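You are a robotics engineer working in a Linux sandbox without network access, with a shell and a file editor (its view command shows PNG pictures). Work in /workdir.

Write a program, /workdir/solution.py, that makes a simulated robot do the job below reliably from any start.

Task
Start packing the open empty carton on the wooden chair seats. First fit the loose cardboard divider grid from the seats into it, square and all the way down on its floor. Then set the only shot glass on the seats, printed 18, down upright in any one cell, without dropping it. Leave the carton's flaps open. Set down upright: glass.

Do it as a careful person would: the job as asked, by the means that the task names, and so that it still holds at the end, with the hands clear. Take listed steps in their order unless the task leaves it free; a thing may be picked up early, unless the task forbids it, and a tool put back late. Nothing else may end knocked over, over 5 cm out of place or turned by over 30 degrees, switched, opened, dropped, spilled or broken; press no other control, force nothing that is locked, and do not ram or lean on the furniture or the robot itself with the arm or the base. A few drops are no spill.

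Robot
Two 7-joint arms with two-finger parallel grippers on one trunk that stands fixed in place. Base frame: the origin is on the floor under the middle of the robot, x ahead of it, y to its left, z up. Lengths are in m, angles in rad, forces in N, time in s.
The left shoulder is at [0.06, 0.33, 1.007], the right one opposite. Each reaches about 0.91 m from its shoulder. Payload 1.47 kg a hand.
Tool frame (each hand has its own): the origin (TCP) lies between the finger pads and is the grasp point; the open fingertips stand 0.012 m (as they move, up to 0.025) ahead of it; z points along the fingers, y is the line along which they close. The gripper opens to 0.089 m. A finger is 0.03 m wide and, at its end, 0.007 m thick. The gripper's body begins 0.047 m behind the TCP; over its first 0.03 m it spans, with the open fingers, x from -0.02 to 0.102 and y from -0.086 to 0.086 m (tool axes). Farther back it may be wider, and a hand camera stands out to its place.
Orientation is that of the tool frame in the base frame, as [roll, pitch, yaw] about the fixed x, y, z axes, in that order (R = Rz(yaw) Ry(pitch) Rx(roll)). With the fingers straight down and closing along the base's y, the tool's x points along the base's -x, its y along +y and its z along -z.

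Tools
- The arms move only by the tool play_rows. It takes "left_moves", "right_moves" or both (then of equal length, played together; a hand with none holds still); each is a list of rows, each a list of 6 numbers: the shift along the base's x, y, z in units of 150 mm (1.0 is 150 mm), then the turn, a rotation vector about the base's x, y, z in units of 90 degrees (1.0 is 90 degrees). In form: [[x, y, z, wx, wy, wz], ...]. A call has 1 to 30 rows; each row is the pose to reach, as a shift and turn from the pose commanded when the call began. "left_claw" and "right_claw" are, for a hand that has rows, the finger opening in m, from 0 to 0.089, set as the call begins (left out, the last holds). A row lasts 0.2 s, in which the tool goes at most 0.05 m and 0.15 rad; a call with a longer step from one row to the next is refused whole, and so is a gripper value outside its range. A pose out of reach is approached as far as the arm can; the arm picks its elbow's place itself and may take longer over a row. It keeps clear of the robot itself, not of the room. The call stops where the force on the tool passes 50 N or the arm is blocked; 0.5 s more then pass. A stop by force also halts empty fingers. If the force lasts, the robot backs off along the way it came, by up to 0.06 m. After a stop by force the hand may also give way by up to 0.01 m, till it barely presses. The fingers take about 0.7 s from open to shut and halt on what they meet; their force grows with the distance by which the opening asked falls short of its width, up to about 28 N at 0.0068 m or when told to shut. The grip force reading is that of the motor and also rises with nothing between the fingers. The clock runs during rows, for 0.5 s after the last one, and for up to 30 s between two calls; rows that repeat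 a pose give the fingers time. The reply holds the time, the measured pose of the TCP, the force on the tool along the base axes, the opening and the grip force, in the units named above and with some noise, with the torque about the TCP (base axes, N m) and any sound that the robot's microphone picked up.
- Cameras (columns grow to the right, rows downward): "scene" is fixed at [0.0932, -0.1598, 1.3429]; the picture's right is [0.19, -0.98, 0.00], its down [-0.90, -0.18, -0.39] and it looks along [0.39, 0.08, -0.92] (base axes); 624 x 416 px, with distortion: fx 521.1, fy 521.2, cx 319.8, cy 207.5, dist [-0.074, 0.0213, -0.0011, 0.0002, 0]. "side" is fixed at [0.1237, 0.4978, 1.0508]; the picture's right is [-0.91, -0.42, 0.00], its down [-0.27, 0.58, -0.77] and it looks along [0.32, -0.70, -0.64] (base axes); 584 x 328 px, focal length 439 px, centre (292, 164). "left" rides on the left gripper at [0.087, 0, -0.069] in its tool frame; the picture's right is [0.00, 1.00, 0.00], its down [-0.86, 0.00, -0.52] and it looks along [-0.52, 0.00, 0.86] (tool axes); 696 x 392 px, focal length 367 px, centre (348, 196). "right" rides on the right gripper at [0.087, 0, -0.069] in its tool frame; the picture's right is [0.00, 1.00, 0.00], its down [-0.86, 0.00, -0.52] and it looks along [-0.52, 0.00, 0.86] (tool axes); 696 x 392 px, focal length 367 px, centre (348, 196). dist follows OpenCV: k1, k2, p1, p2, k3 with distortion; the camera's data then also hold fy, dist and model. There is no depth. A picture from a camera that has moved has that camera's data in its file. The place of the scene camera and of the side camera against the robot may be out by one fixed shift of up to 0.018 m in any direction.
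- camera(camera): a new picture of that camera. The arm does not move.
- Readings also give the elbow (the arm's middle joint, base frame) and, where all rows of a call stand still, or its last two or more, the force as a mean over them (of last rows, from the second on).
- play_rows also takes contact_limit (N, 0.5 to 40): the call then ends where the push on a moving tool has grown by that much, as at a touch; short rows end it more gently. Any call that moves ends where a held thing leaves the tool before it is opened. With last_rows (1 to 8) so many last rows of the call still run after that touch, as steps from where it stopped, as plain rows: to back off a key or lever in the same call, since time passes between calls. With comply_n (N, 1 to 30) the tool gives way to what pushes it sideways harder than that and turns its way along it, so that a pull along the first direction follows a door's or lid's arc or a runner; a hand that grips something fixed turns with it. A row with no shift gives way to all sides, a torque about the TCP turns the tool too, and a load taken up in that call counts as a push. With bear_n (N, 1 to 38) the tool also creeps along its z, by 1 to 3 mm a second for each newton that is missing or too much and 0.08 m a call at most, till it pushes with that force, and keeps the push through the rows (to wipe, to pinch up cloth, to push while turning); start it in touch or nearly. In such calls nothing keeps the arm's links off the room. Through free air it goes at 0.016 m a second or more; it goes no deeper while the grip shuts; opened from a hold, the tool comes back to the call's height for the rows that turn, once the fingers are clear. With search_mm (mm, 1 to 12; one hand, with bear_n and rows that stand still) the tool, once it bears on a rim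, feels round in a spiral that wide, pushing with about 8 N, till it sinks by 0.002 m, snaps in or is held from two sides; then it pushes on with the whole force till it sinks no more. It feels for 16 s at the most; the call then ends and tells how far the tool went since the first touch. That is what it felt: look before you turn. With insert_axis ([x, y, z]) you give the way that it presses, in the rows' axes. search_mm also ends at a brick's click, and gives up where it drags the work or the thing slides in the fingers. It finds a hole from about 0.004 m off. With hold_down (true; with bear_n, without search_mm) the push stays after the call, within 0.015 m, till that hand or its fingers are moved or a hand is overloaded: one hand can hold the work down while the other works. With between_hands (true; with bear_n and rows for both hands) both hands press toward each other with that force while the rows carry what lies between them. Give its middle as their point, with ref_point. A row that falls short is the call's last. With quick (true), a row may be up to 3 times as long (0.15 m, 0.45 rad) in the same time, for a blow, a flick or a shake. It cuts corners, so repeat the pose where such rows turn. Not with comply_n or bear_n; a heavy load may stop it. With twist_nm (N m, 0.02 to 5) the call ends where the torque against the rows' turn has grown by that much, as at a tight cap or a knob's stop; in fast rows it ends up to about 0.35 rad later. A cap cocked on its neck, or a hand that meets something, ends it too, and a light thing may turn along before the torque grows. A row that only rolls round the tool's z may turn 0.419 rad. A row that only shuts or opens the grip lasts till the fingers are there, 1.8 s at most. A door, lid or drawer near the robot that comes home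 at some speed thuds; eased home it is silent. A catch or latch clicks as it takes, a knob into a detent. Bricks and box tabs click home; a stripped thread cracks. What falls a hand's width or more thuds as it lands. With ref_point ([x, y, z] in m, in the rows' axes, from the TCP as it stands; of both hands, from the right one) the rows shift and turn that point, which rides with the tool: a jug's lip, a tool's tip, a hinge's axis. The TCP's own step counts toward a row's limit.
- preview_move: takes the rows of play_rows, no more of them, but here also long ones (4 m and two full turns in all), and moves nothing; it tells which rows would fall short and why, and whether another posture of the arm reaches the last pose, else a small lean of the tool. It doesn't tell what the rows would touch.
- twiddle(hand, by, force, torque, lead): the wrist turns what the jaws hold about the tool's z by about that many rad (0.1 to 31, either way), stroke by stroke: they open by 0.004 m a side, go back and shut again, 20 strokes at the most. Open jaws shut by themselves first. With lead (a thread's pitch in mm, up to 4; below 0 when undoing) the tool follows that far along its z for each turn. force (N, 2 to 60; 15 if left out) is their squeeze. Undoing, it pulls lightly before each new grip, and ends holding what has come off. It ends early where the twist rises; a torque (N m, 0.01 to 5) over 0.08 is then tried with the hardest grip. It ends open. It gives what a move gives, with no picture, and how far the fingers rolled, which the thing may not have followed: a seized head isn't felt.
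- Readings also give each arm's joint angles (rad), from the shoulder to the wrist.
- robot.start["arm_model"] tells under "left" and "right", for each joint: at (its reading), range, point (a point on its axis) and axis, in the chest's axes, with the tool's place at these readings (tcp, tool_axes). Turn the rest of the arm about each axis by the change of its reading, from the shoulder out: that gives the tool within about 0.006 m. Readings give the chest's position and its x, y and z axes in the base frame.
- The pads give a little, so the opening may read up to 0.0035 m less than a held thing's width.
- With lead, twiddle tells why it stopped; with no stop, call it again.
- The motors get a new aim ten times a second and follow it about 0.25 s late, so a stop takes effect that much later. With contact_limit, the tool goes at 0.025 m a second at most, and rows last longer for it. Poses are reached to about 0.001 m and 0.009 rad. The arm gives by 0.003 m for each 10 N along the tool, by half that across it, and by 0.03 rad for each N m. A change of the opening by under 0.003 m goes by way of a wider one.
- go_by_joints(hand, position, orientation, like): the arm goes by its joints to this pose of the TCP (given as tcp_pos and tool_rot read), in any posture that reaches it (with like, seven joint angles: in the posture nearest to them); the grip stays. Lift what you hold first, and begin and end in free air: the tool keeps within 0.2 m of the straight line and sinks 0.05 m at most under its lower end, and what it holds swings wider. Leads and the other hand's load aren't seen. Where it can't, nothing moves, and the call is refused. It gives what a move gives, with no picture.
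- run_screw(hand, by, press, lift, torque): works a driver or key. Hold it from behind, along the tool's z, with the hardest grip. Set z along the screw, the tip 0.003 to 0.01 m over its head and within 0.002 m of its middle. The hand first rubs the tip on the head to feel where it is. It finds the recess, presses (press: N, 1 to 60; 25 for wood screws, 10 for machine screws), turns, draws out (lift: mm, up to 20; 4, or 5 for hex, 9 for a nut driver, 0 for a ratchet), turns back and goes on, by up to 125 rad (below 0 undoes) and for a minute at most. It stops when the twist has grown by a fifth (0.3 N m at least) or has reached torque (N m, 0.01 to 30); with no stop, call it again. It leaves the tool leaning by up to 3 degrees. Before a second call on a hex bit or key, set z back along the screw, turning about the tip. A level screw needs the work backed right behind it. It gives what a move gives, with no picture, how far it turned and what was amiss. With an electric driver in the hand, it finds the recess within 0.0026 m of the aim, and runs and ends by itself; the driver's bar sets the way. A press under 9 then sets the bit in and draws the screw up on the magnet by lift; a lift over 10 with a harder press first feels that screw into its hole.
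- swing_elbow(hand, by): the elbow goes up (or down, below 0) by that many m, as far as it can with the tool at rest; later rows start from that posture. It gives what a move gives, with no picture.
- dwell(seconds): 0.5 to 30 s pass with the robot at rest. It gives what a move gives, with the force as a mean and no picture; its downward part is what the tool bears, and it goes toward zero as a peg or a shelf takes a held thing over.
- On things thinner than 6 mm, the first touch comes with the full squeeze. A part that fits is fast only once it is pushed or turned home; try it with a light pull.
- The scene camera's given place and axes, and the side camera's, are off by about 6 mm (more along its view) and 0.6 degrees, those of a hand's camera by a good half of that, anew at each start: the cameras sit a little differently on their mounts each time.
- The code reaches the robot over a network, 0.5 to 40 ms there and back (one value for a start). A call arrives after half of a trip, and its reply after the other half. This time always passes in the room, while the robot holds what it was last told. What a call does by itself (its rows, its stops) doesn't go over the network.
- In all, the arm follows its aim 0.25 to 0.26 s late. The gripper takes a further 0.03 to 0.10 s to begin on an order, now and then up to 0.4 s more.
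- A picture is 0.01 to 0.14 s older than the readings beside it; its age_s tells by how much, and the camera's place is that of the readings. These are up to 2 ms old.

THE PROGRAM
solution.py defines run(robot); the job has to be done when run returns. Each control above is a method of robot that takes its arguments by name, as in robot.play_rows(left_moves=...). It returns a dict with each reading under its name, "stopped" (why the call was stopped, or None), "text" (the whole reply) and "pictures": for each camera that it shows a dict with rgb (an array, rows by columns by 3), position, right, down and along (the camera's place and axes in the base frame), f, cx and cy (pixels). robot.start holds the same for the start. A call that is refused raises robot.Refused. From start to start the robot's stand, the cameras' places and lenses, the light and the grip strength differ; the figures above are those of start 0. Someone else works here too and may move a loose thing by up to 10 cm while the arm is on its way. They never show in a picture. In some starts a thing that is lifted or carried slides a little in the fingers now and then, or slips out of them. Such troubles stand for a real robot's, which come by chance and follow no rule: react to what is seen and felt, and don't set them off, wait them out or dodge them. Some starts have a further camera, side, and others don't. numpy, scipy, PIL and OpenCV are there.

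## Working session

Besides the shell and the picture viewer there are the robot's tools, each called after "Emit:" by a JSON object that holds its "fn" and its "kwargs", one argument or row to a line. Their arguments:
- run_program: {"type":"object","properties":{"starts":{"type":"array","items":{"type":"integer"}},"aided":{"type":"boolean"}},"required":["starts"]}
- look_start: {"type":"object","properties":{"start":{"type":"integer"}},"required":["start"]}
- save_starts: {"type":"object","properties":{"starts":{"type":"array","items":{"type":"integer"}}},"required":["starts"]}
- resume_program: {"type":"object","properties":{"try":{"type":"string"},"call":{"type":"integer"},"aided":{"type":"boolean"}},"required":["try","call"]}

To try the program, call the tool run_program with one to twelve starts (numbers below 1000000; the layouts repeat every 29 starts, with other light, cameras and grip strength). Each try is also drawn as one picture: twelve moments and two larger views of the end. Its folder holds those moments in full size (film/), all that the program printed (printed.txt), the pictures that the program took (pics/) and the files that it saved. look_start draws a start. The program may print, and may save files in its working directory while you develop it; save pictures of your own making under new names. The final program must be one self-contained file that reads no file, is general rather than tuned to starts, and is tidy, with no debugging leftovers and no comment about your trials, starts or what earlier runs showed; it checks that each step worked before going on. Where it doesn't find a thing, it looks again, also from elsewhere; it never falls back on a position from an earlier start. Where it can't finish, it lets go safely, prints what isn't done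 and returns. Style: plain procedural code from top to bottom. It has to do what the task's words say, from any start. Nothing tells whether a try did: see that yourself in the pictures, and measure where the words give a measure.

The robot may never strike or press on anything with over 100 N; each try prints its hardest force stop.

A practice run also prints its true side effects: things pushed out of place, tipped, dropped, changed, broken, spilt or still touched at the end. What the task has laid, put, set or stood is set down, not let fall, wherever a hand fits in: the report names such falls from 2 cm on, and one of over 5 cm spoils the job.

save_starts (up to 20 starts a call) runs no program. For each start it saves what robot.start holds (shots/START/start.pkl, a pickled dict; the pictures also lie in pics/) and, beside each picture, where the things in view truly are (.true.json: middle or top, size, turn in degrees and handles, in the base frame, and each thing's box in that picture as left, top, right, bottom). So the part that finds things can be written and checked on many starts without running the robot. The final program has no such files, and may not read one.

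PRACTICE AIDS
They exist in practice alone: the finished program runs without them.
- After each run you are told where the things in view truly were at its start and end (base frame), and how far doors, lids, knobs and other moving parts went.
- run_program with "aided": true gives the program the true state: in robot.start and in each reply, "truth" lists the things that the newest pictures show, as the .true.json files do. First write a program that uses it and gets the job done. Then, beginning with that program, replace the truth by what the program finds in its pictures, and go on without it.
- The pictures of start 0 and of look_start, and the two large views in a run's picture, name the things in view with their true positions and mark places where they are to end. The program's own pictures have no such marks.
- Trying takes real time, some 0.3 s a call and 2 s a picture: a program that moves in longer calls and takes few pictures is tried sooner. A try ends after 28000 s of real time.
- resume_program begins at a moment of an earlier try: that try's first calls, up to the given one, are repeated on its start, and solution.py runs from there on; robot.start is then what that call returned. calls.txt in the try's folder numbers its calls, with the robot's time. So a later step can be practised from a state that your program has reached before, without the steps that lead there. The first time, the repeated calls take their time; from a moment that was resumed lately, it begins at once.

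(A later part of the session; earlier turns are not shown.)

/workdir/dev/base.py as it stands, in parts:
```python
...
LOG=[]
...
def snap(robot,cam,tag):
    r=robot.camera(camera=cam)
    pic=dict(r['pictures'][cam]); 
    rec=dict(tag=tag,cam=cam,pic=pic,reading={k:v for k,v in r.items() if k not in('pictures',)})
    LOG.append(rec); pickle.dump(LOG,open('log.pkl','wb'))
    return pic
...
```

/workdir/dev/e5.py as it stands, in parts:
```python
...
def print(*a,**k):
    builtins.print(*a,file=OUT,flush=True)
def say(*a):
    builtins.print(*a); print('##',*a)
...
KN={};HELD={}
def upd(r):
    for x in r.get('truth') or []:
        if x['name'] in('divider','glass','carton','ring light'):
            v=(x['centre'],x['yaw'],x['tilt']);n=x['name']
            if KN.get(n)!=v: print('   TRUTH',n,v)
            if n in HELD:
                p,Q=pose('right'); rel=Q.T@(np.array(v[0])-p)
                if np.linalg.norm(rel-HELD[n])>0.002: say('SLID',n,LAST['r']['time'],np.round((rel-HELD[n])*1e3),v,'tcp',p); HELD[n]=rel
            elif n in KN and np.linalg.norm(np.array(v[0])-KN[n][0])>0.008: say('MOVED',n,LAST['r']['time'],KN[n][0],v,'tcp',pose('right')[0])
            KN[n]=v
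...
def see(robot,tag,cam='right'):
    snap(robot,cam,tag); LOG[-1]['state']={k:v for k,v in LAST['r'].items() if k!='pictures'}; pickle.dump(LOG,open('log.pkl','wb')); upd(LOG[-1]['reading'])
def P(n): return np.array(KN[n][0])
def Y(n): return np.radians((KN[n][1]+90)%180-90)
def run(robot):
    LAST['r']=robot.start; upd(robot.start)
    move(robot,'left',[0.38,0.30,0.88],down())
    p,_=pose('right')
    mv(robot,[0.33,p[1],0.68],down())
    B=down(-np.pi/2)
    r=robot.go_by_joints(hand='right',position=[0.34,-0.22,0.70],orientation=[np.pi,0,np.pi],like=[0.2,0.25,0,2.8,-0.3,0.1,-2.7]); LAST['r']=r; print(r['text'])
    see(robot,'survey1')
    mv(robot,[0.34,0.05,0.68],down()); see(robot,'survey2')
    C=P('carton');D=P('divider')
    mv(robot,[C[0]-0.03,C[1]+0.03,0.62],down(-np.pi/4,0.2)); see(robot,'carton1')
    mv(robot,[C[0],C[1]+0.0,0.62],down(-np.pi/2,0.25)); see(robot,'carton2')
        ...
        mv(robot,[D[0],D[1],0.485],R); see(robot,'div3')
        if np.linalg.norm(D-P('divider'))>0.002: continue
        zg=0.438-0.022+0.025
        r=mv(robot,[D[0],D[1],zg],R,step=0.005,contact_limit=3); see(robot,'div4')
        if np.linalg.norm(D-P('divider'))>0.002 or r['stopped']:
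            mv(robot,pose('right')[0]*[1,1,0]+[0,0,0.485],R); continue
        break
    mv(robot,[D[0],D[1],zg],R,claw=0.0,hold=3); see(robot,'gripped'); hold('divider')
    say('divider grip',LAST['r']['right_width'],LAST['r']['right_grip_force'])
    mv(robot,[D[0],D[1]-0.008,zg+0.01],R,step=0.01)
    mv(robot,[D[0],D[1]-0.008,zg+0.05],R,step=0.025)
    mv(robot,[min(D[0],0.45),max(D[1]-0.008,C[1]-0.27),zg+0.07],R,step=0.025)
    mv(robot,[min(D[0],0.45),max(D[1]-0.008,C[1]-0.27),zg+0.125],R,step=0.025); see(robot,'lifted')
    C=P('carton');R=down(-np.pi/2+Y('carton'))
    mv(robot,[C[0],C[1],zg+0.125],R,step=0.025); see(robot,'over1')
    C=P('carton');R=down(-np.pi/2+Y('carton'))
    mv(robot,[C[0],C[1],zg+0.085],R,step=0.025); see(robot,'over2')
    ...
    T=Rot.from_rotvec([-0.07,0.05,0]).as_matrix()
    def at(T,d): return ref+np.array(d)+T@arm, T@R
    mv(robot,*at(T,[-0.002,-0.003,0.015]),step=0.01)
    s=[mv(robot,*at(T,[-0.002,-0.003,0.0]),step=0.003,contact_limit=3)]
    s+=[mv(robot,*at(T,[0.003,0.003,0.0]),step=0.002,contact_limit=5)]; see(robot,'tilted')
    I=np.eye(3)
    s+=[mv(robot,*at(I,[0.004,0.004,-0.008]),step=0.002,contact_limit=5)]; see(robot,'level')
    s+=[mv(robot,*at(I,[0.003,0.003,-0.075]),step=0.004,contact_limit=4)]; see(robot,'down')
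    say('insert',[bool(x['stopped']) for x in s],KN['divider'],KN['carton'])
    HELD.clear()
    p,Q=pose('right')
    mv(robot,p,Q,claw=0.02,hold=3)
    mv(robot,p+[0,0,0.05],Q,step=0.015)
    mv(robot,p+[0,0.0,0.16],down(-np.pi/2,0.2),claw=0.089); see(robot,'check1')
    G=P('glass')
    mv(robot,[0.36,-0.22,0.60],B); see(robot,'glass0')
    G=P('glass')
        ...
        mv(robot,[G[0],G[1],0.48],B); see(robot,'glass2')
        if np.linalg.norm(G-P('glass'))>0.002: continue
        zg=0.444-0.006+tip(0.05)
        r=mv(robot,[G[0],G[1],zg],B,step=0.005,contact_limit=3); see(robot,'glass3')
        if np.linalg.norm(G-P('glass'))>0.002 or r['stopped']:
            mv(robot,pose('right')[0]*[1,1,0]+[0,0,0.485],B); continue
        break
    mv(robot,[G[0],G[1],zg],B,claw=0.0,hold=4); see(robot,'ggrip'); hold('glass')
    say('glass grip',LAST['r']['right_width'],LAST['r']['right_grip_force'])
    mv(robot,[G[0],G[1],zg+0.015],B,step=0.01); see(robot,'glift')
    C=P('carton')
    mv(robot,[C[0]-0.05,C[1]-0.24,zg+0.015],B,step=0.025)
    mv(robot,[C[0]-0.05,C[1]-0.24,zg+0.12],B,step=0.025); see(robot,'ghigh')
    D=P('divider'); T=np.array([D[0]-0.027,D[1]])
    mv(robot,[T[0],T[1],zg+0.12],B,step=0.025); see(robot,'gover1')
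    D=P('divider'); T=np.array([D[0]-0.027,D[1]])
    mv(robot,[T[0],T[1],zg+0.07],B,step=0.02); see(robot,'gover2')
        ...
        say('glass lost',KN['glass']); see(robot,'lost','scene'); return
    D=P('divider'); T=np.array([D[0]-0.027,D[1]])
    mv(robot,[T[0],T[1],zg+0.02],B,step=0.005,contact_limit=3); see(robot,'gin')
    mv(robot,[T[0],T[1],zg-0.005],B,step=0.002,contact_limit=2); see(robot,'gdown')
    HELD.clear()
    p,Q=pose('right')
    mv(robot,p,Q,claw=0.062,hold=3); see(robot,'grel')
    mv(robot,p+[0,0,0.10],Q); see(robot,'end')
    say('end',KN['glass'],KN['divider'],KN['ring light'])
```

View /workdir/v/a.png

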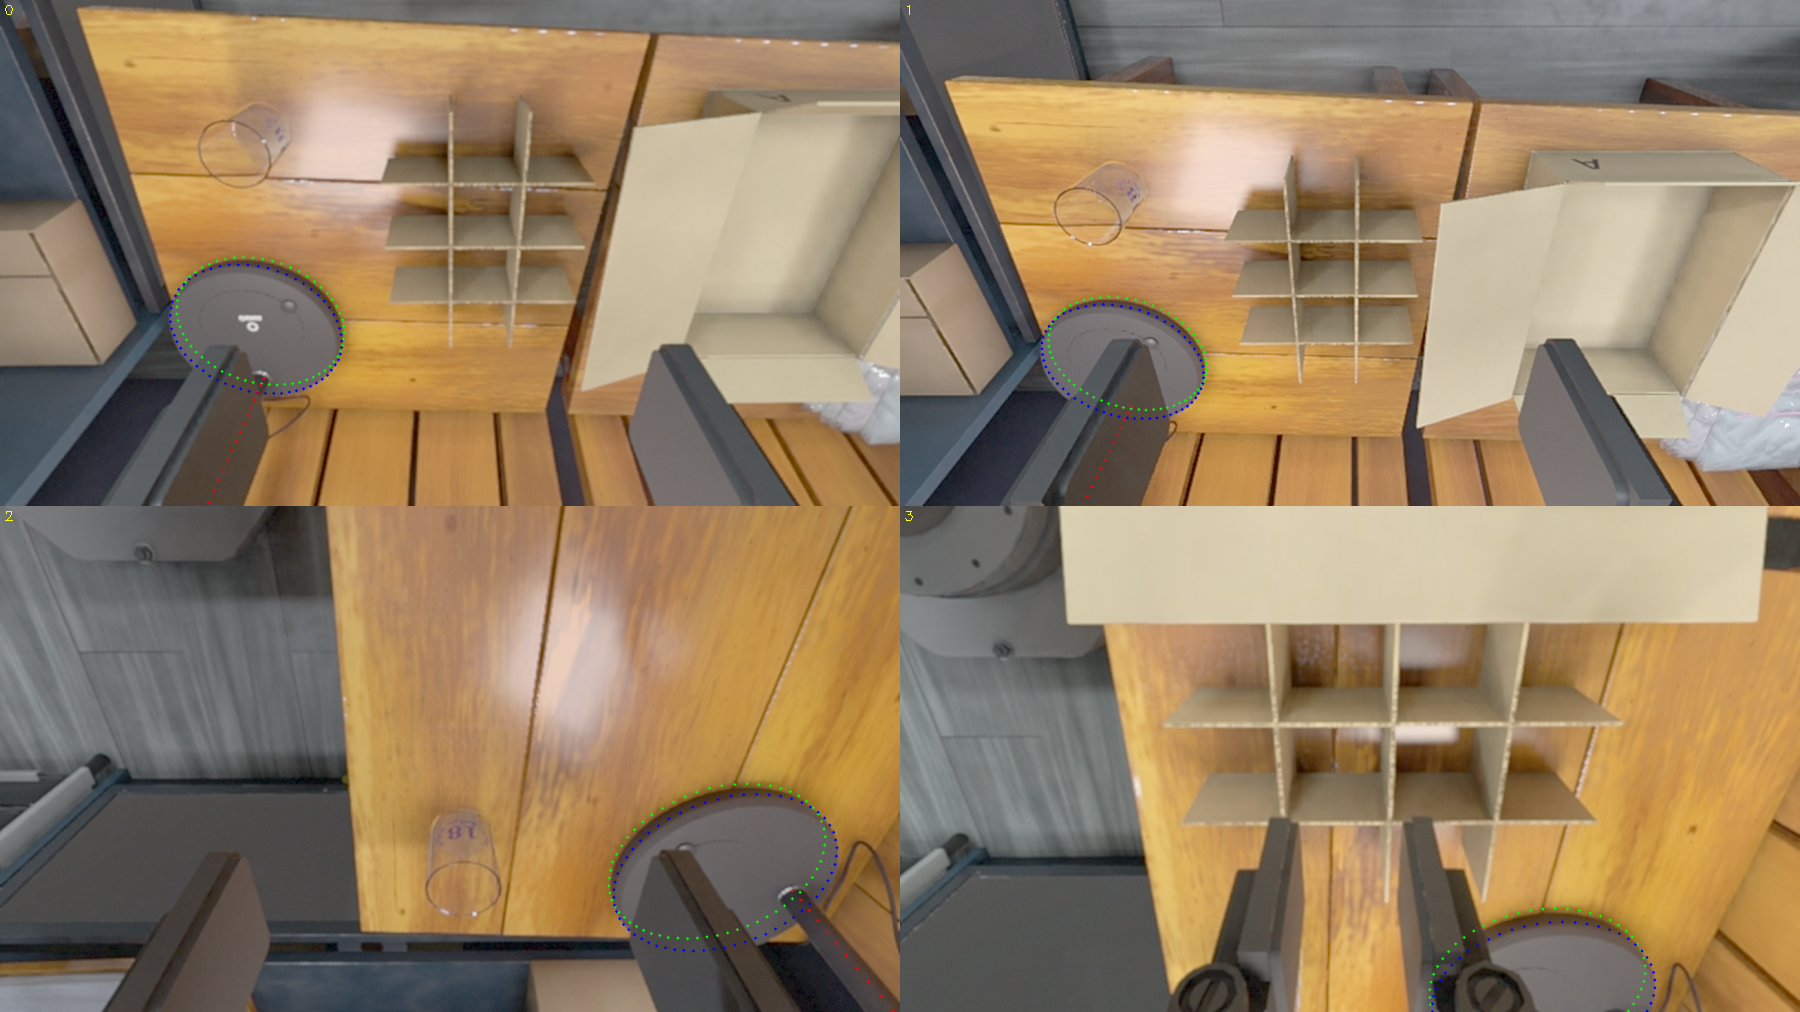

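```bash
cd /workdir && python3 - <<'E'
b=open('dev/base.py').read().replace("LOG.append(rec); pickle.dump(LOG,open('log.pkl','wb'))","LOG.append(rec)")
e=open('dev/e5.py').read()
e=e.replace("pickle.dump(LOG,open('log.pkl','wb')); ","")
e=e.replace("        if x['name'] in('divider','glass','carton','ring light'):","        if x['name']=='glass' and x['centre'][1]>0.4: continue\n        if x['name'] in('divider','glass','carton','ring light'):")
e=e.replace("def run(robot):","def run(robot):\n    try: main(robot)\n    finally: pickle.dump(LOG,open('log.pkl','wb'))\ndef main(robot):")
e=e.replace("    say('divider grip'","    print('divider grip'").replace("    say('glass grip'","    print('glass grip'").replace("    say('insert',[bool(x['stopped']) for x in s],KN['divider'],KN['carton'])","    say('insert',[int(bool(x['stopped'])) for x in s],KN['divider'])").replace("say('end',KN['glass'],KN['divider'],KN['ring light'])","say('end',KN['glass'])")
open('dev/e6.py','w').write(b+e); open('solution.py','w').write(b+e)
E
```

```text
(no output)
```

Emit:
{"fn": "run_program", "kwargs": {
  "starts": [7,8,9,10,11,12,13,14,15,16],
  "aided": true
}}

```text
start 7: the program ran to its end; ended at 74 s after 72 calls; force stops 0; side effects: none; picture: runs/008_start7/film.png
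truly, at the start (base frame, m): divider middle [0.5, -0.24, 0.41], turned -180.0 degrees; carton A top [0.5, 0.02, 0.385], turned -180.0 degrees; glass middle [0.42, -0.42, 0.413], turned -180.0 degrees; carton a far dust flap middle [0.618, 0.02, 0.468], turned to 112.0 degrees (shut 0.0, open 125.0); carton a narrow flap middle [0.5, 0.134, 0.463], turned to 160.0 degrees (shut 0.0, open 170.0); left wooden chair middle [0.628, 0.084, 0.495], turned 178.0 degrees; carton middle [0.5, 0.02, 0.416], turned -180.0 degrees; smallest bag pack middle [0.683, 0.225, 0.438]; carton a wide flap middle [0.5, -0.111, 0.469], turned to 160.4 degrees (shut 0.0, open 170.0); carton a near dust flap middle [0.382, 0.02, 0.468], turned to 112.0 degrees (shut 0.0, open 125.0); short bag pack middle [0.67, 0.22, 0.422], turned -94.0 degrees; medium bag pack middle [0.66, 0.217, 0.406], turned -88.0 degrees; long bag pack middle [0.656, 0.215, 0.39], turned -92.0 degrees; ring light head middle [0.602, -0.435, 0.813], turned to 0.0 degrees (shut -55.0, open 8.0); ring light power button middle [0.584, -0.422, 0.406], slid to -0.0 (shut 0.0, open 0.002); ring light middle [0.628, -0.408, 0.556], turned 180.0 degrees
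truly, at the end (base frame, m): divider middle [0.502, 0.024, 0.413], turned 180.0 degrees; carton A top [0.503, 0.024, 0.385], turned 180.0 degrees; glass middle [0.475, 0.023, 0.416], turned 180.0 degrees; carton a near dust flap middle [0.384, 0.025, 0.468], turned to 112.0 degrees (shut 0.0, open 125.0); carton a narrow flap middle [0.503, 0.139, 0.463], turned to 160.0 degrees (shut 0.0, open 170.0); carton a wide flap middle [0.502, -0.106, 0.469], turned to 160.5 degrees (shut 0.0, open 170.0); carton middle [0.503, 0.024, 0.416], turned 180.0 degrees; carton a far dust flap middle [0.621, 0.024, 0.468], turned to 112.0 degrees (shut 0.0, open 125.0); left wooden chair middle [0.628, 0.084, 0.495], turned 178.0 degrees; medium bag pack middle [0.66, 0.217, 0.406], turned -88.0 degrees; short bag pack middle [0.67, 0.22, 0.422], turned -94.0 degrees; smallest bag pack middle [0.683, 0.225, 0.438]; long bag pack middle [0.656, 0.215, 0.39], turned -92.0 degrees; glass middle [0.595, 0.55, 0.781], turned -85.0 degrees; right wooden chair middle [0.61, -0.339, 0.495], turned 178.0 degrees
truly, parts that move: carton a far dust flap turns from 0 (shut) to 125 (open) degrees: 112 at the start, 112 to 112 on the way, 112 at the end; carton a narrow flap turns from 0 (shut) to 170 (open) degrees: 160 at the start, 160 to 160 on the way, 160 at the end; carton a wide flap turns from 0 (shut) to 170 (open) degrees: 160.4 at the start, 160.4 to 160.5 on the way, 160.5 at the end; carton a near dust flap turns from 0 (shut) to 125 (open) degrees: 112 at the start, 112 to 112 on the way, 112 at the end; ring light head turns from -55 (shut) to 8 (open) degrees: 0 at the start, 0 to 0.9 on the way, 0.9 at the end; ring light power button slides from 0 (shut) to 2 (open) mm: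 -0 at the start, -0 to -0 on the way, -0 at the end; second cabinet door turns from 0 (shut) to 92 (open) degrees: 89.8 at the start, 89.8 to 89.8 on the way, 89.8 at the end; bottom cabinet door turns from 0 (shut) to 92 (open) degrees: -0 at the start, -0 to -0 on the way, -0 at the end
MOVED divider 17.7 [0.5, -0.24, 0.41] ([0.572, -0.237, 0.41], 180.0, 0) tcp [ 0.5002 -0.2419  0.4849]
MOVED divider 18.8 [0.572, -0.237, 0.41] ([0.587, -0.237, 0.41], 180.0, 0) tcp [ 0.571  -0.2358  0.4844]
insert [0, 0, 0, 1] ([0.502, 0.025, 0.413], 180.0, 0)
end ([0.475, 0.023, 0.416], 180.0, 0)

start 8: the program ran to its end; ended at 67 s after 68 calls; force stops 0; side effects: none; picture: runs/008_start8/film.png
truly, at the start (base frame, m): divider middle [0.5, -0.19, 0.41], turned 180.0 degrees; carton A top [0.5, 0.07, 0.385], turned 180.0 degrees; glass middle [0.42, -0.37, 0.413], turned 180.0 degrees; carton a far dust flap middle [0.618, 0.07, 0.468], turned to 112.0 degrees (shut 0.0, open 125.0); ring light head middle [0.602, -0.385, 0.813], turned to 0.0 degrees (shut -55.0, open 8.0); carton a narrow flap middle [0.5, 0.184, 0.463], turned to 160.0 degrees (shut 0.0, open 170.0); left wooden chair middle [0.628, 0.134, 0.495], turned 178.0 degrees; carton a wide flap middle [0.5, -0.061, 0.469], turned to 160.4 degrees (shut 0.0, open 170.0); carton a near dust flap middle [0.382, 0.07, 0.468], turned to 112.0 degrees (shut 0.0, open 125.0); carton middle [0.5, 0.07, 0.416], turned 180.0 degrees; smallest bag pack middle [0.683, 0.275, 0.438]; short bag pack middle [0.67, 0.27, 0.422], turned -94.0 degrees; medium bag pack middle [0.66, 0.267, 0.406], turned -88.0 degrees; long bag pack middle [0.656, 0.265, 0.39], turned -92.0 degrees; ring light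 middle [0.628, -0.359, 0.556], turned 180.0 degrees; right wooden chair middle [0.61, -0.289, 0.495], turned 178.0 degrees
truly, at the end (base frame, m): divider middle [0.512, 0.077, 0.461], turned 180.0 degrees; carton A top [0.514, 0.076, 0.385], turned 179.0 degrees; glass middle [0.489, 0.079, 0.417], turned 179.0 degrees; carton a near dust flap middle [0.395, 0.077, 0.468], turned to 112.0 degrees (shut 0.0, open 125.0); carton a narrow flap middle [0.515, 0.19, 0.463], turned to 160.1 degrees (shut 0.0, open 170.0); carton a wide flap middle [0.513, -0.055, 0.469], turned to 160.5 degrees (shut 0.0, open 170.0); carton a far dust flap middle [0.632, 0.075, 0.468], turned to 112.0 degrees (shut 0.0, open 125.0); carton middle [0.514, 0.076, 0.416], turned 179.0 degrees; left wooden chair middle [0.628, 0.134, 0.495], turned 178.0 degrees; short bag pack middle [0.67, 0.27, 0.422], turned -94.0 degrees; smallest bag pack middle [0.683, 0.275, 0.438]; medium bag pack middle [0.66, 0.267, 0.406], turned -88.0 degrees; long bag pack middle [0.656, 0.265, 0.39], turned -92.0 degrees; right wooden chair middle [0.61, -0.289, 0.495], turned 178.0 degrees
truly, parts that move: carton a far dust flap turns from 0 (shut) to 125 (open) degrees: 112 at the start, 112 to 112 on the way, 112 at the end; ring light head turns from -55 (shut) to 8 (open) degrees: 0 at the start, 0 to 0.1 on the way, 0.1 at the end; carton a narrow flap turns from 0 (shut) to 170 (open) degrees: 160 at the start, 160 to 160.1 on the way, 160.1 at the end; carton a wide flap turns from 0 (shut) to 170 (open) degrees: 160.4 at the start, 160.4 to 160.5 on the way, 160.5 at the end; carton a near dust flap turns from 0 (shut) to 125 (open) degrees: 112 at the start, 112 to 112 on the way, 112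 at the end; ring light power button slides from 0 (shut) to 2 (open) mm: -0 at the start, -0 to -0 on the way, -0 at the end; second cabinet door turns from 0 (shut) to 92 (open) degrees: 89.8 at the start, 89.8 to 89.8 on the way, 89.8 at the end; bottom cabinet door turns from 0 (shut) to 92 (open) degrees: -0 at the start, -0 to -0 on the way, -0 at the end
insert [0, 0, 0, 1] ([0.507, 0.075, 0.461], -180.0, 8)
MOVED glass 65.5 [0.481, 0.078, 0.472] ([0.489, 0.079, 0.417], 179.0, 3) tcp [0.4823 0.0762 0.5185]
end ([0.489, 0.079, 0.417], 179.0, 3)

start 9: the program ran to its end; ended at 74 s after 72 calls; force stops 0; side effects: none; picture: runs/008_start9/film.png
truly, at the start (base frame, m): divider middle [0.45, -0.19, 0.41], turned 180.0 degrees; carton A top [0.45, 0.07, 0.385], turned 180.0 degrees; glass middle [0.37, -0.37, 0.413], turned 180.0 degrees; carton a far dust flap middle [0.568, 0.07, 0.468], turned to 112.0 degrees (shut 0.0, open 125.0); carton a wide flap middle [0.45, -0.061, 0.469], turned to 160.4 degrees (shut 0.0, open 170.0); left wooden chair middle [0.578, 0.134, 0.495], turned 178.0 degrees; carton a narrow flap middle [0.45, 0.184, 0.463], turned to 160.0 degrees (shut 0.0, open 170.0); ring light head middle [0.552, -0.385, 0.813], turned to 0.0 degrees (shut -55.0, open 8.0); carton middle [0.45, 0.07, 0.416], turned 180.0 degrees; carton a near dust flap middle [0.332, 0.07, 0.468], turned to 112.0 degrees (shut 0.0, open 125.0); ring light middle [0.578, -0.358, 0.556], turned 180.0 degrees; ring light power button middle [0.534, -0.372, 0.406], slid to -0.0 (shut 0.0, open 0.002); smallest bag pack middle [0.633, 0.275, 0.438]; right wooden chair middle [0.56, -0.289, 0.495], turned 178.0 degrees; short bag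 pack middle [0.62, 0.27, 0.422], turned -94.0 degrees; medium bag pack middle [0.61, 0.267, 0.406], turned -88.0 degrees
truly, at the end (base frame, m): divider middle [0.454, 0.073, 0.413], turned 180.0 degrees; carton A top [0.453, 0.074, 0.385], turned 180.0 degrees; glass middle [0.428, 0.073, 0.416], turned 180.0 degrees; carton a near dust flap middle [0.335, 0.074, 0.468], turned to 112.0 degrees (shut 0.0, open 125.0); carton a narrow flap middle [0.453, 0.188, 0.463], turned to 160.0 degrees (shut 0.0, open 170.0); carton a wide flap middle [0.453, -0.057, 0.469], turned to 160.5 degrees (shut 0.0, open 170.0); carton middle [0.453, 0.074, 0.416], turned 180.0 degrees; carton a far dust flap middle [0.572, 0.074, 0.468], turned to 112.0 degrees (shut 0.0, open 125.0); left wooden chair middle [0.578, 0.134, 0.495], turned 178.0 degrees; medium bag pack middle [0.61, 0.267, 0.406], turned -88.0 degrees; short bag pack middle [0.62, 0.27, 0.422], turned -94.0 degrees; smallest bag pack middle [0.633, 0.275, 0.438]; long bag pack middle [0.606, 0.265, 0.39], turned -92.0 degrees; right wooden chair middle [0.56, -0.289, 0.495], turned 178.0 degrees
truly, parts that move: carton a far dust flap turns from 0 (shut) to 125 (open) degrees: 112 at the start, 112 to 112 on the way, 112 at the end; carton a wide flap turns from 0 (shut) to 170 (open) degrees: 160.4 at the start, 160.4 to 160.5 on the way, 160.5 at the end; carton a narrow flap turns from 0 (shut) to 170 (open) degrees: 160 at the start, 160 to 160 on the way, 160 at the end; ring light head turns from -55 (shut) to 8 (open) degrees: 0 at the start, 0 to 0.1 on the way, 0.1 at the end; carton a near dust flap turns from 0 (shut) to 125 (open) degrees: 112 at the start, 112 to 112 on the way, 112 at the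 end; ring light power button slides from 0 (shut) to 2 (open) mm: -0 at the start, -0 to -0 on the way, -0 at the end; second cabinet door turns from 0 (shut) to 92 (open) degrees: 89.8 at the start, 89.8 to 89.8 on the way, 89.8 at the end; bottom cabinet door turns from 0 (shut) to 92 (open) degrees: -0 at the start, -0 to -0 on the way, -0 at the end
MOVED divider 18.0 [0.45, -0.19, 0.41] ([0.426, -0.222, 0.41], 179.0, 0) tcp [ 0.4483 -0.1925  0.4841]
MOVED divider 18.9 [0.426, -0.223, 0.41] ([0.413, -0.24, 0.41], 179.0, 0) tcp [ 0.4249 -0.2207  0.4856]
insert [0, 0, 0, 1] ([0.453, 0.073, 0.413], 180.0, 0)
end ([0.428, 0.073, 0.416], 180.0, 0)

start 10: the program ran to its end; ended at 73 s after 68 calls; force stops 0; side effects: none; picture: runs/008_start10/film.png
truly, at the start (base frame, m): divider middle [0.5, -0.24, 0.41], turned 180.0 degrees; carton A top [0.5, 0.02, 0.385], turned 180.0 degrees; glass middle [0.42, -0.42, 0.413], turned 180.0 degrees; carton a far dust flap middle [0.618, 0.02, 0.468], turned to 112.0 degrees (shut 0.0, open 125.0); carton a narrow flap middle [0.5, 0.134, 0.463], turned to 160.0 degrees (shut 0.0, open 170.0); left wooden chair middle [0.628, 0.084, 0.495], turned 178.0 degrees; smallest bag pack middle [0.683, 0.225, 0.438]; carton middle [0.5, 0.02, 0.416], turned 180.0 degrees; short bag pack middle [0.67, 0.22, 0.422], turned -94.0 degrees; carton a near dust flap middle [0.382, 0.02, 0.468], turned to 112.0 degrees (shut 0.0, open 125.0); medium bag pack middle [0.66, 0.217, 0.406], turned -88.0 degrees; carton a wide flap middle [0.5, -0.111, 0.469], turned to 160.4 degrees (shut 0.0, open 170.0); long bag pack middle [0.656, 0.215, 0.39], turned -92.0 degrees; ring light middle [0.628, -0.409, 0.556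], turned 180.0 degrees; right wooden chair middle [0.61, -0.339, 0.495], turned 178.0 degrees; ring light power button middle [0.584, -0.422, 0.406], slid to -0.0 (shut 0.0, open 0.002)
truly, at the end (base frame, m): divider middle [0.504, 0.023, 0.413], turned -180.0 degrees; carton A top [0.504, 0.023, 0.385], turned 180.0 degrees; glass middle [0.477, 0.023, 0.416], turned -180.0 degrees; carton a near dust flap middle [0.386, 0.024, 0.468], turned to 112.0 degrees (shut 0.0, open 125.0); carton a narrow flap middle [0.505, 0.138, 0.463], turned to 160.0 degrees (shut 0.0, open 170.0); carton middle [0.504, 0.023, 0.416], turned 180.0 degrees; carton a wide flap middle [0.504, -0.107, 0.469], turned to 160.5 degrees (shut 0.0, open 170.0); carton a far dust flap middle [0.623, 0.023, 0.468], turned to 112.0 degrees (shut 0.0, open 125.0); left wooden chair middle [0.628, 0.084, 0.495], turned 178.0 degrees; medium bag pack middle [0.66, 0.217, 0.406], turned -88.0 degrees; short bag pack middle [0.67, 0.22, 0.422], turned -94.0 degrees; smallest bag pack middle [0.683, 0.225, 0.438]; long bag pack middle [0.656, 0.215, 0.39], turned -92.0 degrees; right wooden chair middle [0.61, -0.339, 0.495], turned 178.0 degrees
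truly, parts that move: carton a far dust flap turns from 0 (shut) to 125 (open) degrees: 112 at the start, 112 to 112 on the way, 112 at the end; carton a narrow flap turns from 0 (shut) to 170 (open) degrees: 160 at the start, 160 to 160 on the way, 160 at the end; carton a near dust flap turns from 0 (shut) to 125 (open) degrees: 112 at the start, 112 to 112 on the way, 112 at the end; carton a wide flap turns from 0 (shut) to 170 (open) degrees: 160.4 at the start, 160.4 to 160.5 on the way, 160.5 at the end; ring light power button slides from 0 (shut) to 2 (open) mm: -0 at the start, -0 to -0 on the way, -0 at the end; second cabinet door turns from 0 (shut) to 92 (open) degrees: 89.8 at the start, 89.8 to 89.8 on the way, 89.8 at the end; bottom cabinet door turns from 0 (shut) to 92 (open) degrees: -0 at the start, -0 to -0 on the way, -0 at the end
insert [0, 0, 0, 1] ([0.504, 0.023, 0.413], -180.0, 0)
end ([0.477, 0.023, 0.416], -180.0, 0)

start 11: the program ran to its end; ended at 71 s after 68 calls; force stops 0; side effects: none; picture: runs/008_start11/film.png
truly, at the start (base frame, m): divider middle [0.5, -0.19, 0.41], turned -180.0 degrees; carton A top [0.5, 0.07, 0.385], turned -180.0 degrees; glass middle [0.42, -0.37, 0.413], turned -180.0 degrees; carton a far dust flap middle [0.618, 0.07, 0.468], turned to 112.0 degrees (shut 0.0, open 125.0); ring light head middle [0.602, -0.385, 0.813], turned to 0.0 degrees (shut -55.0, open 8.0); left wooden chair middle [0.628, 0.134, 0.495], turned 178.0 degrees; carton a wide flap middle [0.5, -0.061, 0.469], turned to 160.4 degrees (shut 0.0, open 170.0); carton a narrow flap middle [0.5, 0.184, 0.463], turned to 160.0 degrees (shut 0.0, open 170.0); smallest bag pack middle [0.683,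 0.275, 0.438]; short bag pack middle [0.67, 0.27, 0.422], turned -94.0 degrees; ring light middle [0.628, -0.358, 0.556], turned 180.0 degrees; medium bag pack middle [0.66, 0.267, 0.406], turned -88.0 degrees; ring light power button middle [0.584, -0.372, 0.406], slid to -0.0 (shut 0.0, open 0.002); right wooden chair middle [0.61, -0.289, 0.495], turned 178.0 degrees; long bag pack middle [0.656, 0.265, 0.39], turned -92.0 degrees; carton a near dust flap middle [0.382, 0.07, 0.468], turned to 112.0 degrees (shut 0.0, open 125.0)
truly, at the end (base frame, m): divider middle [0.505, 0.072, 0.413], turned -180.0 degrees; carton A top [0.505, 0.073, 0.385], turned 180.0 degrees; glass middle [0.478, 0.071, 0.416], turned -180.0 degrees; carton a near dust flap middle [0.387, 0.073, 0.468], turned to 112.0 degrees (shut 0.0, open 125.0); carton a narrow flap middle [0.505, 0.188, 0.463], turned to 160.0 degrees (shut 0.0, open 170.0); carton middle [0.505, 0.073, 0.416], turned 180.0 degrees; carton a wide flap middle [0.505, -0.057, 0.469], turned to 160.5 degrees (shut 0.0, open 170.0); carton a far dust flap middle [0.624, 0.073, 0.468], turned to 112.0 degrees (shut 0.0, open 125.0); left wooden chair middle [0.628, 0.134, 0.495], turned 178.0 degrees; medium bag pack middle [0.66, 0.267, 0.406], turned -88.0 degrees; short bag pack middle [0.67, 0.27, 0.422], turned -94.0 degrees; smallest bag pack middle [0.683, 0.275, 0.438]; long bag pack middle [0.656, 0.265, 0.39], turned -92.0 degrees; glass middle [0.595, 0.6, 0.781], turned -85.0 degrees; glass middle [0.665, 0.6, 0.781], turned -73.0 degrees; right wooden chair middle [0.61, -0.289, 0.495], turned 178.0 degrees
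truly, parts that move: carton a far dust flap turns from 0 (shut) to 125 (open) degrees: 112 at the start, 112 to 112 on the way, 112 at the end; ring light head turns from -55 (shut) to 8 (open) degrees: 0 at the start, 0 to 0.1 on the way, 0.1 at the end; carton a wide flap turns from 0 (shut) to 170 (open) degrees: 160.4 at the start, 160.4 to 160.5 on the way, 160.5 at the end; carton a narrow flap turns from 0 (shut) to 170 (open) degrees: 160 at the start, 160 to 160 on the way, 160 at the end; ring light power button slides from 0 (shut) to 2 (open) mm: -0 at the start, -0 to -0 on the way, -0 at the end; carton a near dust flap turns from 0 (shut) to 125 (open) degrees: 112 at the start, 112 to 112 on the way, 112 at the end; second cabinet door turns from 0 (shut) to 92 (open) degrees: 89.8 at the start, 89.8 to 89.8 on the way, 89.8 at the end; bottom cabinet door turns from 0 (shut) to 92 (open) degrees: -0 at the start, -0 to -0 on the way, -0 at the end
insert [0, 0, 0, 1] ([0.505, 0.073, 0.413], 180.0, 0)
end ([0.478, 0.071, 0.416], -180.0, 0)

start 12: the program ran to its end; ended at 70 s after 68 calls; force stops 0; side effects: none; picture: runs/008_start12/film.png
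truly, at the start (base frame, m): divider middle [0.45, -0.19, 0.41], turned 180.0 degrees; carton A top [0.45, 0.07, 0.385], turned 180.0 degrees; glass middle [0.37, -0.37, 0.413], turned 180.0 degrees; carton a far dust flap middle [0.568, 0.07, 0.468], turned to 112.0 degrees (shut 0.0, open 125.0); carton a narrow flap middle [0.45, 0.184, 0.463], turned to 160.0 degrees (shut 0.0, open 170.0); left wooden chair middle [0.578, 0.134, 0.495], turned 178.0 degrees; carton a wide flap middle [0.45, -0.061, 0.469], turned to 160.4 degrees (shut 0.0, open 170.0); carton middle [0.45, 0.07, 0.416], turned 180.0 degrees; carton a near dust flap middle [0.332, 0.07, 0.468], turned to 112.0 degrees (shut 0.0, open 125.0); ring light head middle [0.552, -0.385, 0.813], turned to 0.0 degrees (shut -55.0, open 8.0); ring light middle [0.578, -0.358, 0.556], turned 180.0 degrees; ring light power button middle [0.534, -0.372, 0.406], slid to -0.0 (shut 0.0, open 0.002); smallest bag pack middle [0.633, 0.275, 0.438]; short bag pack middle [0.62, 0.27, 0.422], turned -94.0 degrees; right wooden chair middle [0.56, -0.289, 0.495], turned 178.0 degrees; medium bag pack middle [0.61, 0.267, 0.406], turned -88.0 degrees
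truly, at the end (base frame, m): divider middle [0.453, 0.073, 0.413], turned 180.0 degrees; carton A top [0.454, 0.074, 0.385], turned 180.0 degrees; glass middle [0.425, 0.073, 0.416], turned 180.0 degrees; carton a near dust flap middle [0.335, 0.074, 0.468], turned to 112.0 degrees (shut 0.0, open 125.0); carton a narrow flap middle [0.454, 0.188, 0.463], turned to 160.0 degrees (shut 0.0, open 170.0); carton a wide flap middle [0.453, -0.057, 0.469], turned to 160.5 degrees (shut 0.0, open 170.0); carton middle [0.454, 0.074, 0.416], turned 180.0 degrees; carton a far dust flap middle [0.572, 0.073, 0.468], turned to 112.0 degrees (shut 0.0, open 125.0); left wooden chair middle [0.578, 0.134, 0.495], turned 178.0 degrees; medium bag pack middle [0.61, 0.267, 0.406], turned -88.0 degrees; short bag pack middle [0.62, 0.27, 0.422], turned -94.0 degrees; smallest bag pack middle [0.633, 0.275, 0.438]; long bag pack middle [0.606, 0.265, 0.39], turned -92.0 degrees; right wooden chair middle [0.56, -0.289, 0.495], turned 178.0 degrees
truly, parts that move: carton a far dust flap turns from 0 (shut) to 125 (open) degrees: 112 at the start, 112 to 112 on the way, 112 at the end; carton a narrow flap turns from 0 (shut) to 170 (open) degrees: 160 at the start, 160 to 160 on the way, 160 at the end; carton a wide flap turns from 0 (shut) to 170 (open) degrees: 160.4 at the start, 160.4 to 160.5 on the way, 160.5 at the end; carton a near dust flap turns from 0 (shut) to 125 (open) degrees: 112 at the start, 112 to 112 on the way, 112 at the end; ring light head turns from -55 (shut) to 8 (open) degrees: 0 at the start, 0 to 0 on the way, 0 at the end; ring light power button slides from 0 (shut) to 2 (open) mm: -0 at the start, -0 to -0 on the way, -0 at the end; second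 cabinet door turns from 0 (shut) to 92 (open) degrees: 89.8 at the start, 89.8 to 89.8 on the way, 89.8 at the end; bottom cabinet door turns from 0 (shut) to 92 (open) degrees: -0 at the start, -0 to -0 on the way, -0 at the end
insert [0, 0, 0, 1] ([0.453, 0.073, 0.413], 180.0, 0)
end ([0.425, 0.073, 0.416], 180.0, 0)

start 13: the program ran to its end; ended at 78 s after 70 calls; force stops 0; side effects: none; picture: runs/008_start13/film.png
truly, at the start (base frame, m): divider middle [0.5, -0.24, 0.41], turned -180.0 degrees; carton A top [0.5, 0.02, 0.385], turned -180.0 degrees; glass middle [0.42, -0.42, 0.413], turned -180.0 degrees; ring light middle [0.628, -0.408, 0.556], turned 180.0 degrees; ring light head middle [0.602, -0.435, 0.813], turned to 0.0 degrees (shut -55.0, open 8.0); carton a wide flap middle [0.5, -0.111, 0.469], turned to 160.4 degrees (shut 0.0, open 170.0); carton a near dust flap middle [0.382, 0.02, 0.468], turned to 112.0 degrees (shut 0.0, open 125.0); carton a far dust flap middle [0.618, 0.02, 0.468], turned to 112.0 degrees (shut 0.0, open 125.0); ring light power button middle [0.584, -0.422, 0.406], slid to -0.0 (shut 0.0, open 0.002); carton a narrow flap middle [0.5, 0.134, 0.463], turned to 160.0 degrees (shut 0.0, open 170.0); small flat carton middle [0.492, -0.721, 0.71], turned 178.0 degrees; small flat carton middle [0.493, -0.723, 0.715], turned 179.0 degrees; small flat carton middle [0.493, -0.721, 0.719], turned 179.0 degrees; small flat carton middle [0.493, -0.723, 0.724], turned 178.0 degrees; small flat carton middle [0.494, -0.723, 0.729], turned 179.0 degrees; small flat carton middle [0.494, -0.722, 0.734], turned 178.0 degrees
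truly, at the end (base frame, m): divider middle [0.503, 0.024, 0.413], turned 180.0 degrees; carton A top [0.504, 0.024, 0.385], turned -180.0 degrees; glass middle [0.476, 0.025, 0.416], turned -180.0 degrees; carton a near dust flap middle [0.385, 0.024, 0.468], turned to 112.0 degrees (shut 0.0, open 125.0); carton a narrow flap middle [0.504, 0.139, 0.463], turned to 160.0 degrees (shut 0.0, open 170.0); carton middle [0.504, 0.024, 0.416], turned -180.0 degrees; carton a wide flap middle [0.504, -0.106, 0.469], turned to 160.5 degrees (shut 0.0, open 170.0); carton a far dust flap middle [0.622, 0.024, 0.468], turned to 112.0 degrees (shut 0.0, open 125.0); left wooden chair middle [0.628, 0.084, 0.495], turned 178.0 degrees; medium bag pack middle [0.66, 0.217, 0.406], turned -88.0 degrees; short bag pack middle [0.67, 0.22, 0.422], turned -94.0 degrees; smallest bag pack middle [0.683, 0.225, 0.438]; long bag pack middle [0.656, 0.215, 0.39], turned -92.0 degrees; right wooden chair middle [0.61, -0.339, 0.495], turned 178.0 degrees
truly, parts that move: ring light head turns from -55 (shut) to 8 (open) degrees: 0 at the start, 0 to 0.1 on the way, 0.1 at the end; carton a wide flap turns from 0 (shut) to 170 (open) degrees: 160.4 at the start, 160.4 to 160.5 on the way, 160.5 at the end; carton a near dust flap turns from 0 (shut) to 125 (open) degrees: 112 at the start, 112 to 112 on the way, 112 at the end; carton a far dust flap turns from 0 (shut) to 125 (open) degrees: 112 at the start, 112 to 112 on the way, 112 at the end; ring light power button slides from 0 (shut) to 2 (open) mm: -0 at the start, -0 to -0 on the way, -0 at the end; carton a narrow flap turns from 0 (shut) to 170 (open) degrees: 160 at the start, 160 to 160 on the way, 160 at the end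; second cabinet door turns from 0 (shut) to 92 (open) degrees: 89.8 at the start, 89.8 to 89.8 on the way, 89.8 at the end; bottom cabinet door turns from 0 (shut) to 92 (open) degrees: -0 at the start, -0 to -0 on the way, -0 at the end
MOVED divider 22.6 [0.5, -0.24, 0.41] ([0.561, -0.238, 0.41], 180.0, 0) tcp [ 0.5013 -0.2389  0.4851]
insert [0, 0, 0, 1] ([0.503, 0.024, 0.413], 180.0, 0)
end ([0.476, 0.025, 0.416], -180.0, 0)

start 14: the program ran to its end; ended at 76 s after 72 calls; force stops 0; side effects: none; picture: runs/008_start14/film.png
truly, at the start (base frame, m): divider middle [0.5, -0.19, 0.41], turned 180.0 degrees; carton A top [0.5, 0.07, 0.385], turned 180.0 degrees; glass middle [0.42, -0.37, 0.413], turned 180.0 degrees; carton a narrow flap middle [0.5, 0.184, 0.463], turned to 160.0 degrees (shut 0.0, open 170.0); carton a far dust flap middle [0.618, 0.07, 0.468], turned to 112.0 degrees (shut 0.0, open 125.0); carton a near dust flap middle [0.382, 0.07, 0.468], turned to 112.0 degrees (shut 0.0, open 125.0); left wooden chair middle [0.628, 0.134, 0.495], turned 178.0 degrees; carton middle [0.5, 0.07, 0.416], turned 180.0 degrees; carton a wide flap middle [0.5, -0.061, 0.469], turned to 160.4 degrees (shut 0.0, open 170.0); ring light head middle [0.602, -0.385, 0.813], turned to 0.0 degrees (shut -55.0, open 8.0); smallest bag pack middle [0.683, 0.275, 0.438]; short bag pack middle [0.67, 0.27, 0.422], turned -94.0 degrees; medium bag pack middle [0.66, 0.267, 0.406], turned -88.0 degrees; long bag pack middle [0.656, 0.265, 0.39], turned -92.0 degrees; ring light middle [0.628, -0.359, 0.556], turned 180.0 degrees; right wooden chair middle [0.61, -0.289, 0.495], turned 178.0 degrees
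truly, at the end (base frame, m): divider middle [0.503, 0.073, 0.413], turned -180.0 degrees; carton A top [0.503, 0.074, 0.385], turned -180.0 degrees; glass middle [0.476, 0.073, 0.416], turned -171.0 degrees; carton a near dust flap middle [0.385, 0.074, 0.468], turned to 112.0 degrees (shut 0.0, open 125.0); carton a narrow flap middle [0.503, 0.188, 0.463], turned to 160.0 degrees (shut 0.0, open 170.0); carton a wide flap middle [0.504, -0.057, 0.469], turned to 160.5 degrees (shut 0.0, open 170.0); carton middle [0.503, 0.074, 0.416], turned -180.0 degrees; carton a far dust flap middle [0.622, 0.074, 0.468], turned to 112.0 degrees (shut 0.0, open 125.0); left wooden chair middle [0.628, 0.134, 0.495], turned 178.0 degrees; medium bag pack middle [0.66, 0.267, 0.406], turned -88.0 degrees; short bag pack middle [0.67, 0.27, 0.422], turned -94.0 degrees; smallest bag pack middle [0.683, 0.275, 0.438]; long bag pack middle [0.656, 0.265, 0.39], turned -92.0 degrees; right wooden chair middle [0.61, -0.289, 0.495], turned 178.0 degrees
truly, parts that move: carton a narrow flap turns from 0 (shut) to 170 (open) degrees: 160 at the start, 160 to 160 on the way, 160 at the end; carton a far dust flap turns from 0 (shut) to 125 (open) degrees: 112 at the start, 112 to 112 on the way, 112 at the end; carton a near dust flap turns from 0 (shut) to 125 (open) degrees: 112 at the start, 112 to 112 on the way, 112 at the end; carton a wide flap turns from 0 (shut) to 170 (open) degrees: 160.4 at the start, 160.4 to 160.5 on the way, 160.5 at the end; ring light head turns from -55 (shut) to 8 (open) degrees: 0 at the start, 0 to 0.1 on the way, 0.1 at the end; ring light power button slides from 0 (shut) to 2 (open) mm: -0 at the start, -0 to -0 on the way, -0 at the end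; second cabinet door turns from 0 (shut) to 92 (open) degrees: 89.8 at the start, 89.8 to 89.8 on the way, 89.8 at the end; bottom cabinet door turns from 0 (shut) to 92 (open) degrees: -0 at the start, -0 to -0 on the way, -0 at the end
insert [0, 0, 0, 1] ([0.503, 0.073, 0.413], -180.0, 0)
MOVED glass 51.1 [0.42, -0.37, 0.413] ([0.489, -0.408, 0.413], -172.0, 0) tcp [ 0.4196 -0.3687  0.4797]
MOVED glass 52.5 [0.495, -0.411, 0.413] ([0.508, -0.418, 0.413], -172.0, 0) tcp [ 0.4957 -0.4122  0.4794]
end ([0.476, 0.073, 0.416], -171.0, 0)

start 15: the program ran to its end; ended at 73 s after 68 calls; force stops 0; side effects: none; picture: runs/008_start15/film.png
truly, at the start (base frame, m): divider middle [0.45, -0.19, 0.41], turned -180.0 degrees; carton A top [0.45, 0.07, 0.385], turned -180.0 degrees; glass middle [0.37, -0.37, 0.413], turned -180.0 degrees; ring light head middle [0.552, -0.385, 0.813], turned to 0.0 degrees (shut -55.0, open 8.0); carton a far dust flap middle [0.568, 0.07, 0.468], turned to 112.0 degrees (shut 0.0, open 125.0); left wooden chair middle [0.578, 0.134, 0.495], turned 178.0 degrees; ring light middle [0.578, -0.358, 0.556], turned 180.0 degrees; carton a narrow flap middle [0.45, 0.184, 0.463], turned to 160.0 degrees (shut 0.0, open 170.0); carton a wide flap middle [0.45, -0.061, 0.469], turned to 160.4 degrees (shut 0.0, open 170.0); right wooden chair middle [0.56, -0.289, 0.495], turned 178.0 degrees; ring light power button middle [0.534, -0.372, 0.406], slid to -0.0 (shut 0.0, open 0.002); carton middle [0.45, 0.07, 0.416], turned -180.0 degrees; smallest bag pack middle [0.633, 0.275, 0.438]; short bag pack middle [0.62, 0.27, 0.422], turned -94.0 degrees; carton a near dust flap middle [0.332, 0.07, 0.468],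 turned to 112.0 degrees (shut 0.0, open 125.0); medium bag pack middle [0.61, 0.267, 0.406], turned -88.0 degrees
truly, at the end (base frame, m): divider middle [0.453, 0.075, 0.413], turned 180.0 degrees; carton A top [0.454, 0.075, 0.385], turned -180.0 degrees; glass middle [0.426, 0.074, 0.416], turned 180.0 degrees; carton a near dust flap middle [0.336, 0.074, 0.468], turned to 112.0 degrees (shut 0.0, open 125.0); carton a narrow flap middle [0.454, 0.189, 0.463], turned to 160.0 degrees (shut 0.0, open 170.0); carton a wide flap middle [0.454, -0.056, 0.469], turned to 160.5 degrees (shut 0.0, open 170.0); carton middle [0.454, 0.075, 0.416], turned -180.0 degrees; carton a far dust flap middle [0.572, 0.075, 0.468], turned to 112.0 degrees (shut 0.0, open 125.0); left wooden chair middle [0.578, 0.134, 0.495], turned 178.0 degrees; medium bag pack middle [0.61, 0.267, 0.406], turned -88.0 degrees; short bag pack middle [0.62, 0.27, 0.422], turned -94.0 degrees; smallest bag pack middle [0.633, 0.275, 0.438]; long bag pack middle [0.606, 0.265, 0.39], turned -92.0 degrees; glass middle [0.545, 0.6, 0.781], turned -85.0 degrees; glass middle [0.615, 0.6, 0.781], turned -73.0 degrees; right wooden chair middle [0.56, -0.289, 0.495], turned 178.0 degrees
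truly, parts that move: ring light head turns from -55 (shut) to 8 (open) degrees: 0 at the start, 0 to 0 on the way, 0 at the end; carton a far dust flap turns from 0 (shut) to 125 (open) degrees: 112 at the start, 112 to 112 on the way, 112 at the end; carton a narrow flap turns from 0 (shut) to 170 (open) degrees: 160 at the start, 160 to 160 on the way, 160 at the end; carton a wide flap turns from 0 (shut) to 170 (open) degrees: 160.4 at the start, 160.4 to 160.5 on the way, 160.5 at the end; ring light power button slides from 0 (shut) to 2 (open) mm: -0 at the start, -0 to -0 on the way, -0 at the end; carton a near dust flap turns from 0 (shut) to 125 (open) degrees: 112 at the start, 112 to 112 on the way, 112 at the end; second cabinet door turns from 0 (shut) to 92 (open) degrees: 89.8 at the start, 89.8 to 89.8 on the way, 89.8 at the end; bottom cabinet door turns from 0 (shut) to 92 (open) degrees: -0 at the start, -0 to -0 on the way, -0 at the end
insert [0, 0, 0, 1] ([0.453, 0.074, 0.413], -180.0, 0)
end ([0.426, 0.074, 0.416], 180.0, 0)

start 16: the program ran to its end; ended at 78 s after 68 calls; force stops 0; side effects: none; picture: runs/008_start16/film.png
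truly, at the start (base frame, m): divider middle [0.5, -0.24, 0.41], turned 180.0 degrees; carton A top [0.5, 0.02, 0.385], turned 180.0 degrees; glass middle [0.42, -0.42, 0.413], turned 180.0 degrees; carton a near dust flap middle [0.382, 0.02, 0.468], turned to 112.0 degrees (shut 0.0, open 125.0); carton a wide flap middle [0.5, -0.111, 0.469], turned to 160.4 degrees (shut 0.0, open 170.0); carton a narrow flap middle [0.5, 0.134, 0.463], turned to 160.0 degrees (shut 0.0, open 170.0); carton a far dust flap middle [0.618, 0.02, 0.468], turned to 112.0 degrees (shut 0.0, open 125.0); carton middle [0.5, 0.02, 0.416], turned 180.0 degrees; ring light head middle [0.602, -0.435, 0.813], turned to 0.0 degrees (shut -55.0, open 8.0); left wooden chair middle [0.628, 0.084, 0.495], turned 178.0 degrees; ring light middle [0.628, -0.409, 0.556], turned 180.0 degrees; ring light power button middle [0.584, -0.422, 0.406], slid to -0.0 (shut 0.0, open 0.002); right wooden chair middle [0.61, -0.339, 0.495], turned 178.0 degrees; short bag pack middle [0.67, 0.22, 0.422], turned -94.0 degrees; second cabinet door middle [0.265, -0.718, 0.637], turned to 89.8 degrees (shut 0.0, open 92.0); small flat carton middle [0.491, -0.722, 0.71], turned 178.0 degrees
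truly, at the end (base frame, m): divider middle [0.504, 0.022, 0.413], turned 180.0 degrees; carton A top [0.503, 0.022, 0.385], turned 180.0 degrees; glass middle [0.477, 0.021, 0.416], turned 179.0 degrees; carton a near dust flap middle [0.385, 0.023, 0.468], turned to 112.0 degrees (shut 0.0, open 125.0); carton a narrow flap middle [0.504, 0.137, 0.463], turned to 160.1 degrees (shut 0.0, open 170.0); carton a wide flap middle [0.503, -0.108, 0.469], turned to 160.5 degrees (shut 0.0, open 170.0); carton middle [0.503, 0.022, 0.416], turned 180.0 degrees; carton a far dust flap middle [0.622, 0.022, 0.468], turned to 112.0 degrees (shut 0.0, open 125.0); left wooden chair middle [0.628, 0.084, 0.495], turned 178.0 degrees; medium bag pack middle [0.66, 0.217, 0.406], turned -88.0 degrees; short bag pack middle [0.67, 0.22, 0.422], turned -94.0 degrees; long bag pack middle [0.656, 0.215, 0.39], turned -92.0 degrees; smallest bag pack middle [0.683, 0.225, 0.438]; glass middle [0.595, 0.55, 0.781], turned -85.0 degrees; right wooden chair middle [0.61, -0.339, 0.495], turned 178.0 degrees
truly, parts that move: carton a near dust flap turns from 0 (shut) to 125 (open) degrees: 112 at the start, 112 to 112 on the way, 112 at the end; carton a wide flap turns from 0 (shut) to 170 (open) degrees: 160.4 at the start, 160.4 to 160.5 on the way, 160.5 at the end; carton a narrow flap turns from 0 (shut) to 170 (open) degrees: 160 at the start, 160 to 160.1 on the way, 160.1 at the end; carton a far dust flap turns from 0 (shut) to 125 (open) degrees: 112 at the start, 112 to 112 on the way, 112 at the end; ring light head turns from -55 (shut) to 8 (open) degrees: 0 at the start, 0 to 0.1 on the way, 0.1 at the end; ring light power button slides from 0 (shut) to 2 (open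) mm: -0 at the start, -0 to -0 on the way, -0 at the end; second cabinet door turns from 0 (shut) to 92 (open) degrees: 89.8 at the start, 89.8 to 89.8 on the way, 89.8 at the end; bottom cabinet door turns from 0 (shut) to 92 (open) degrees: -0 at the start, -0 to -0 on the way, -0 at the end
insert [0, 0, 0, 1] ([0.503, 0.022, 0.413], 180.0, 0)
end ([0.477, 0.021, 0.416], 179.0, 0)
```

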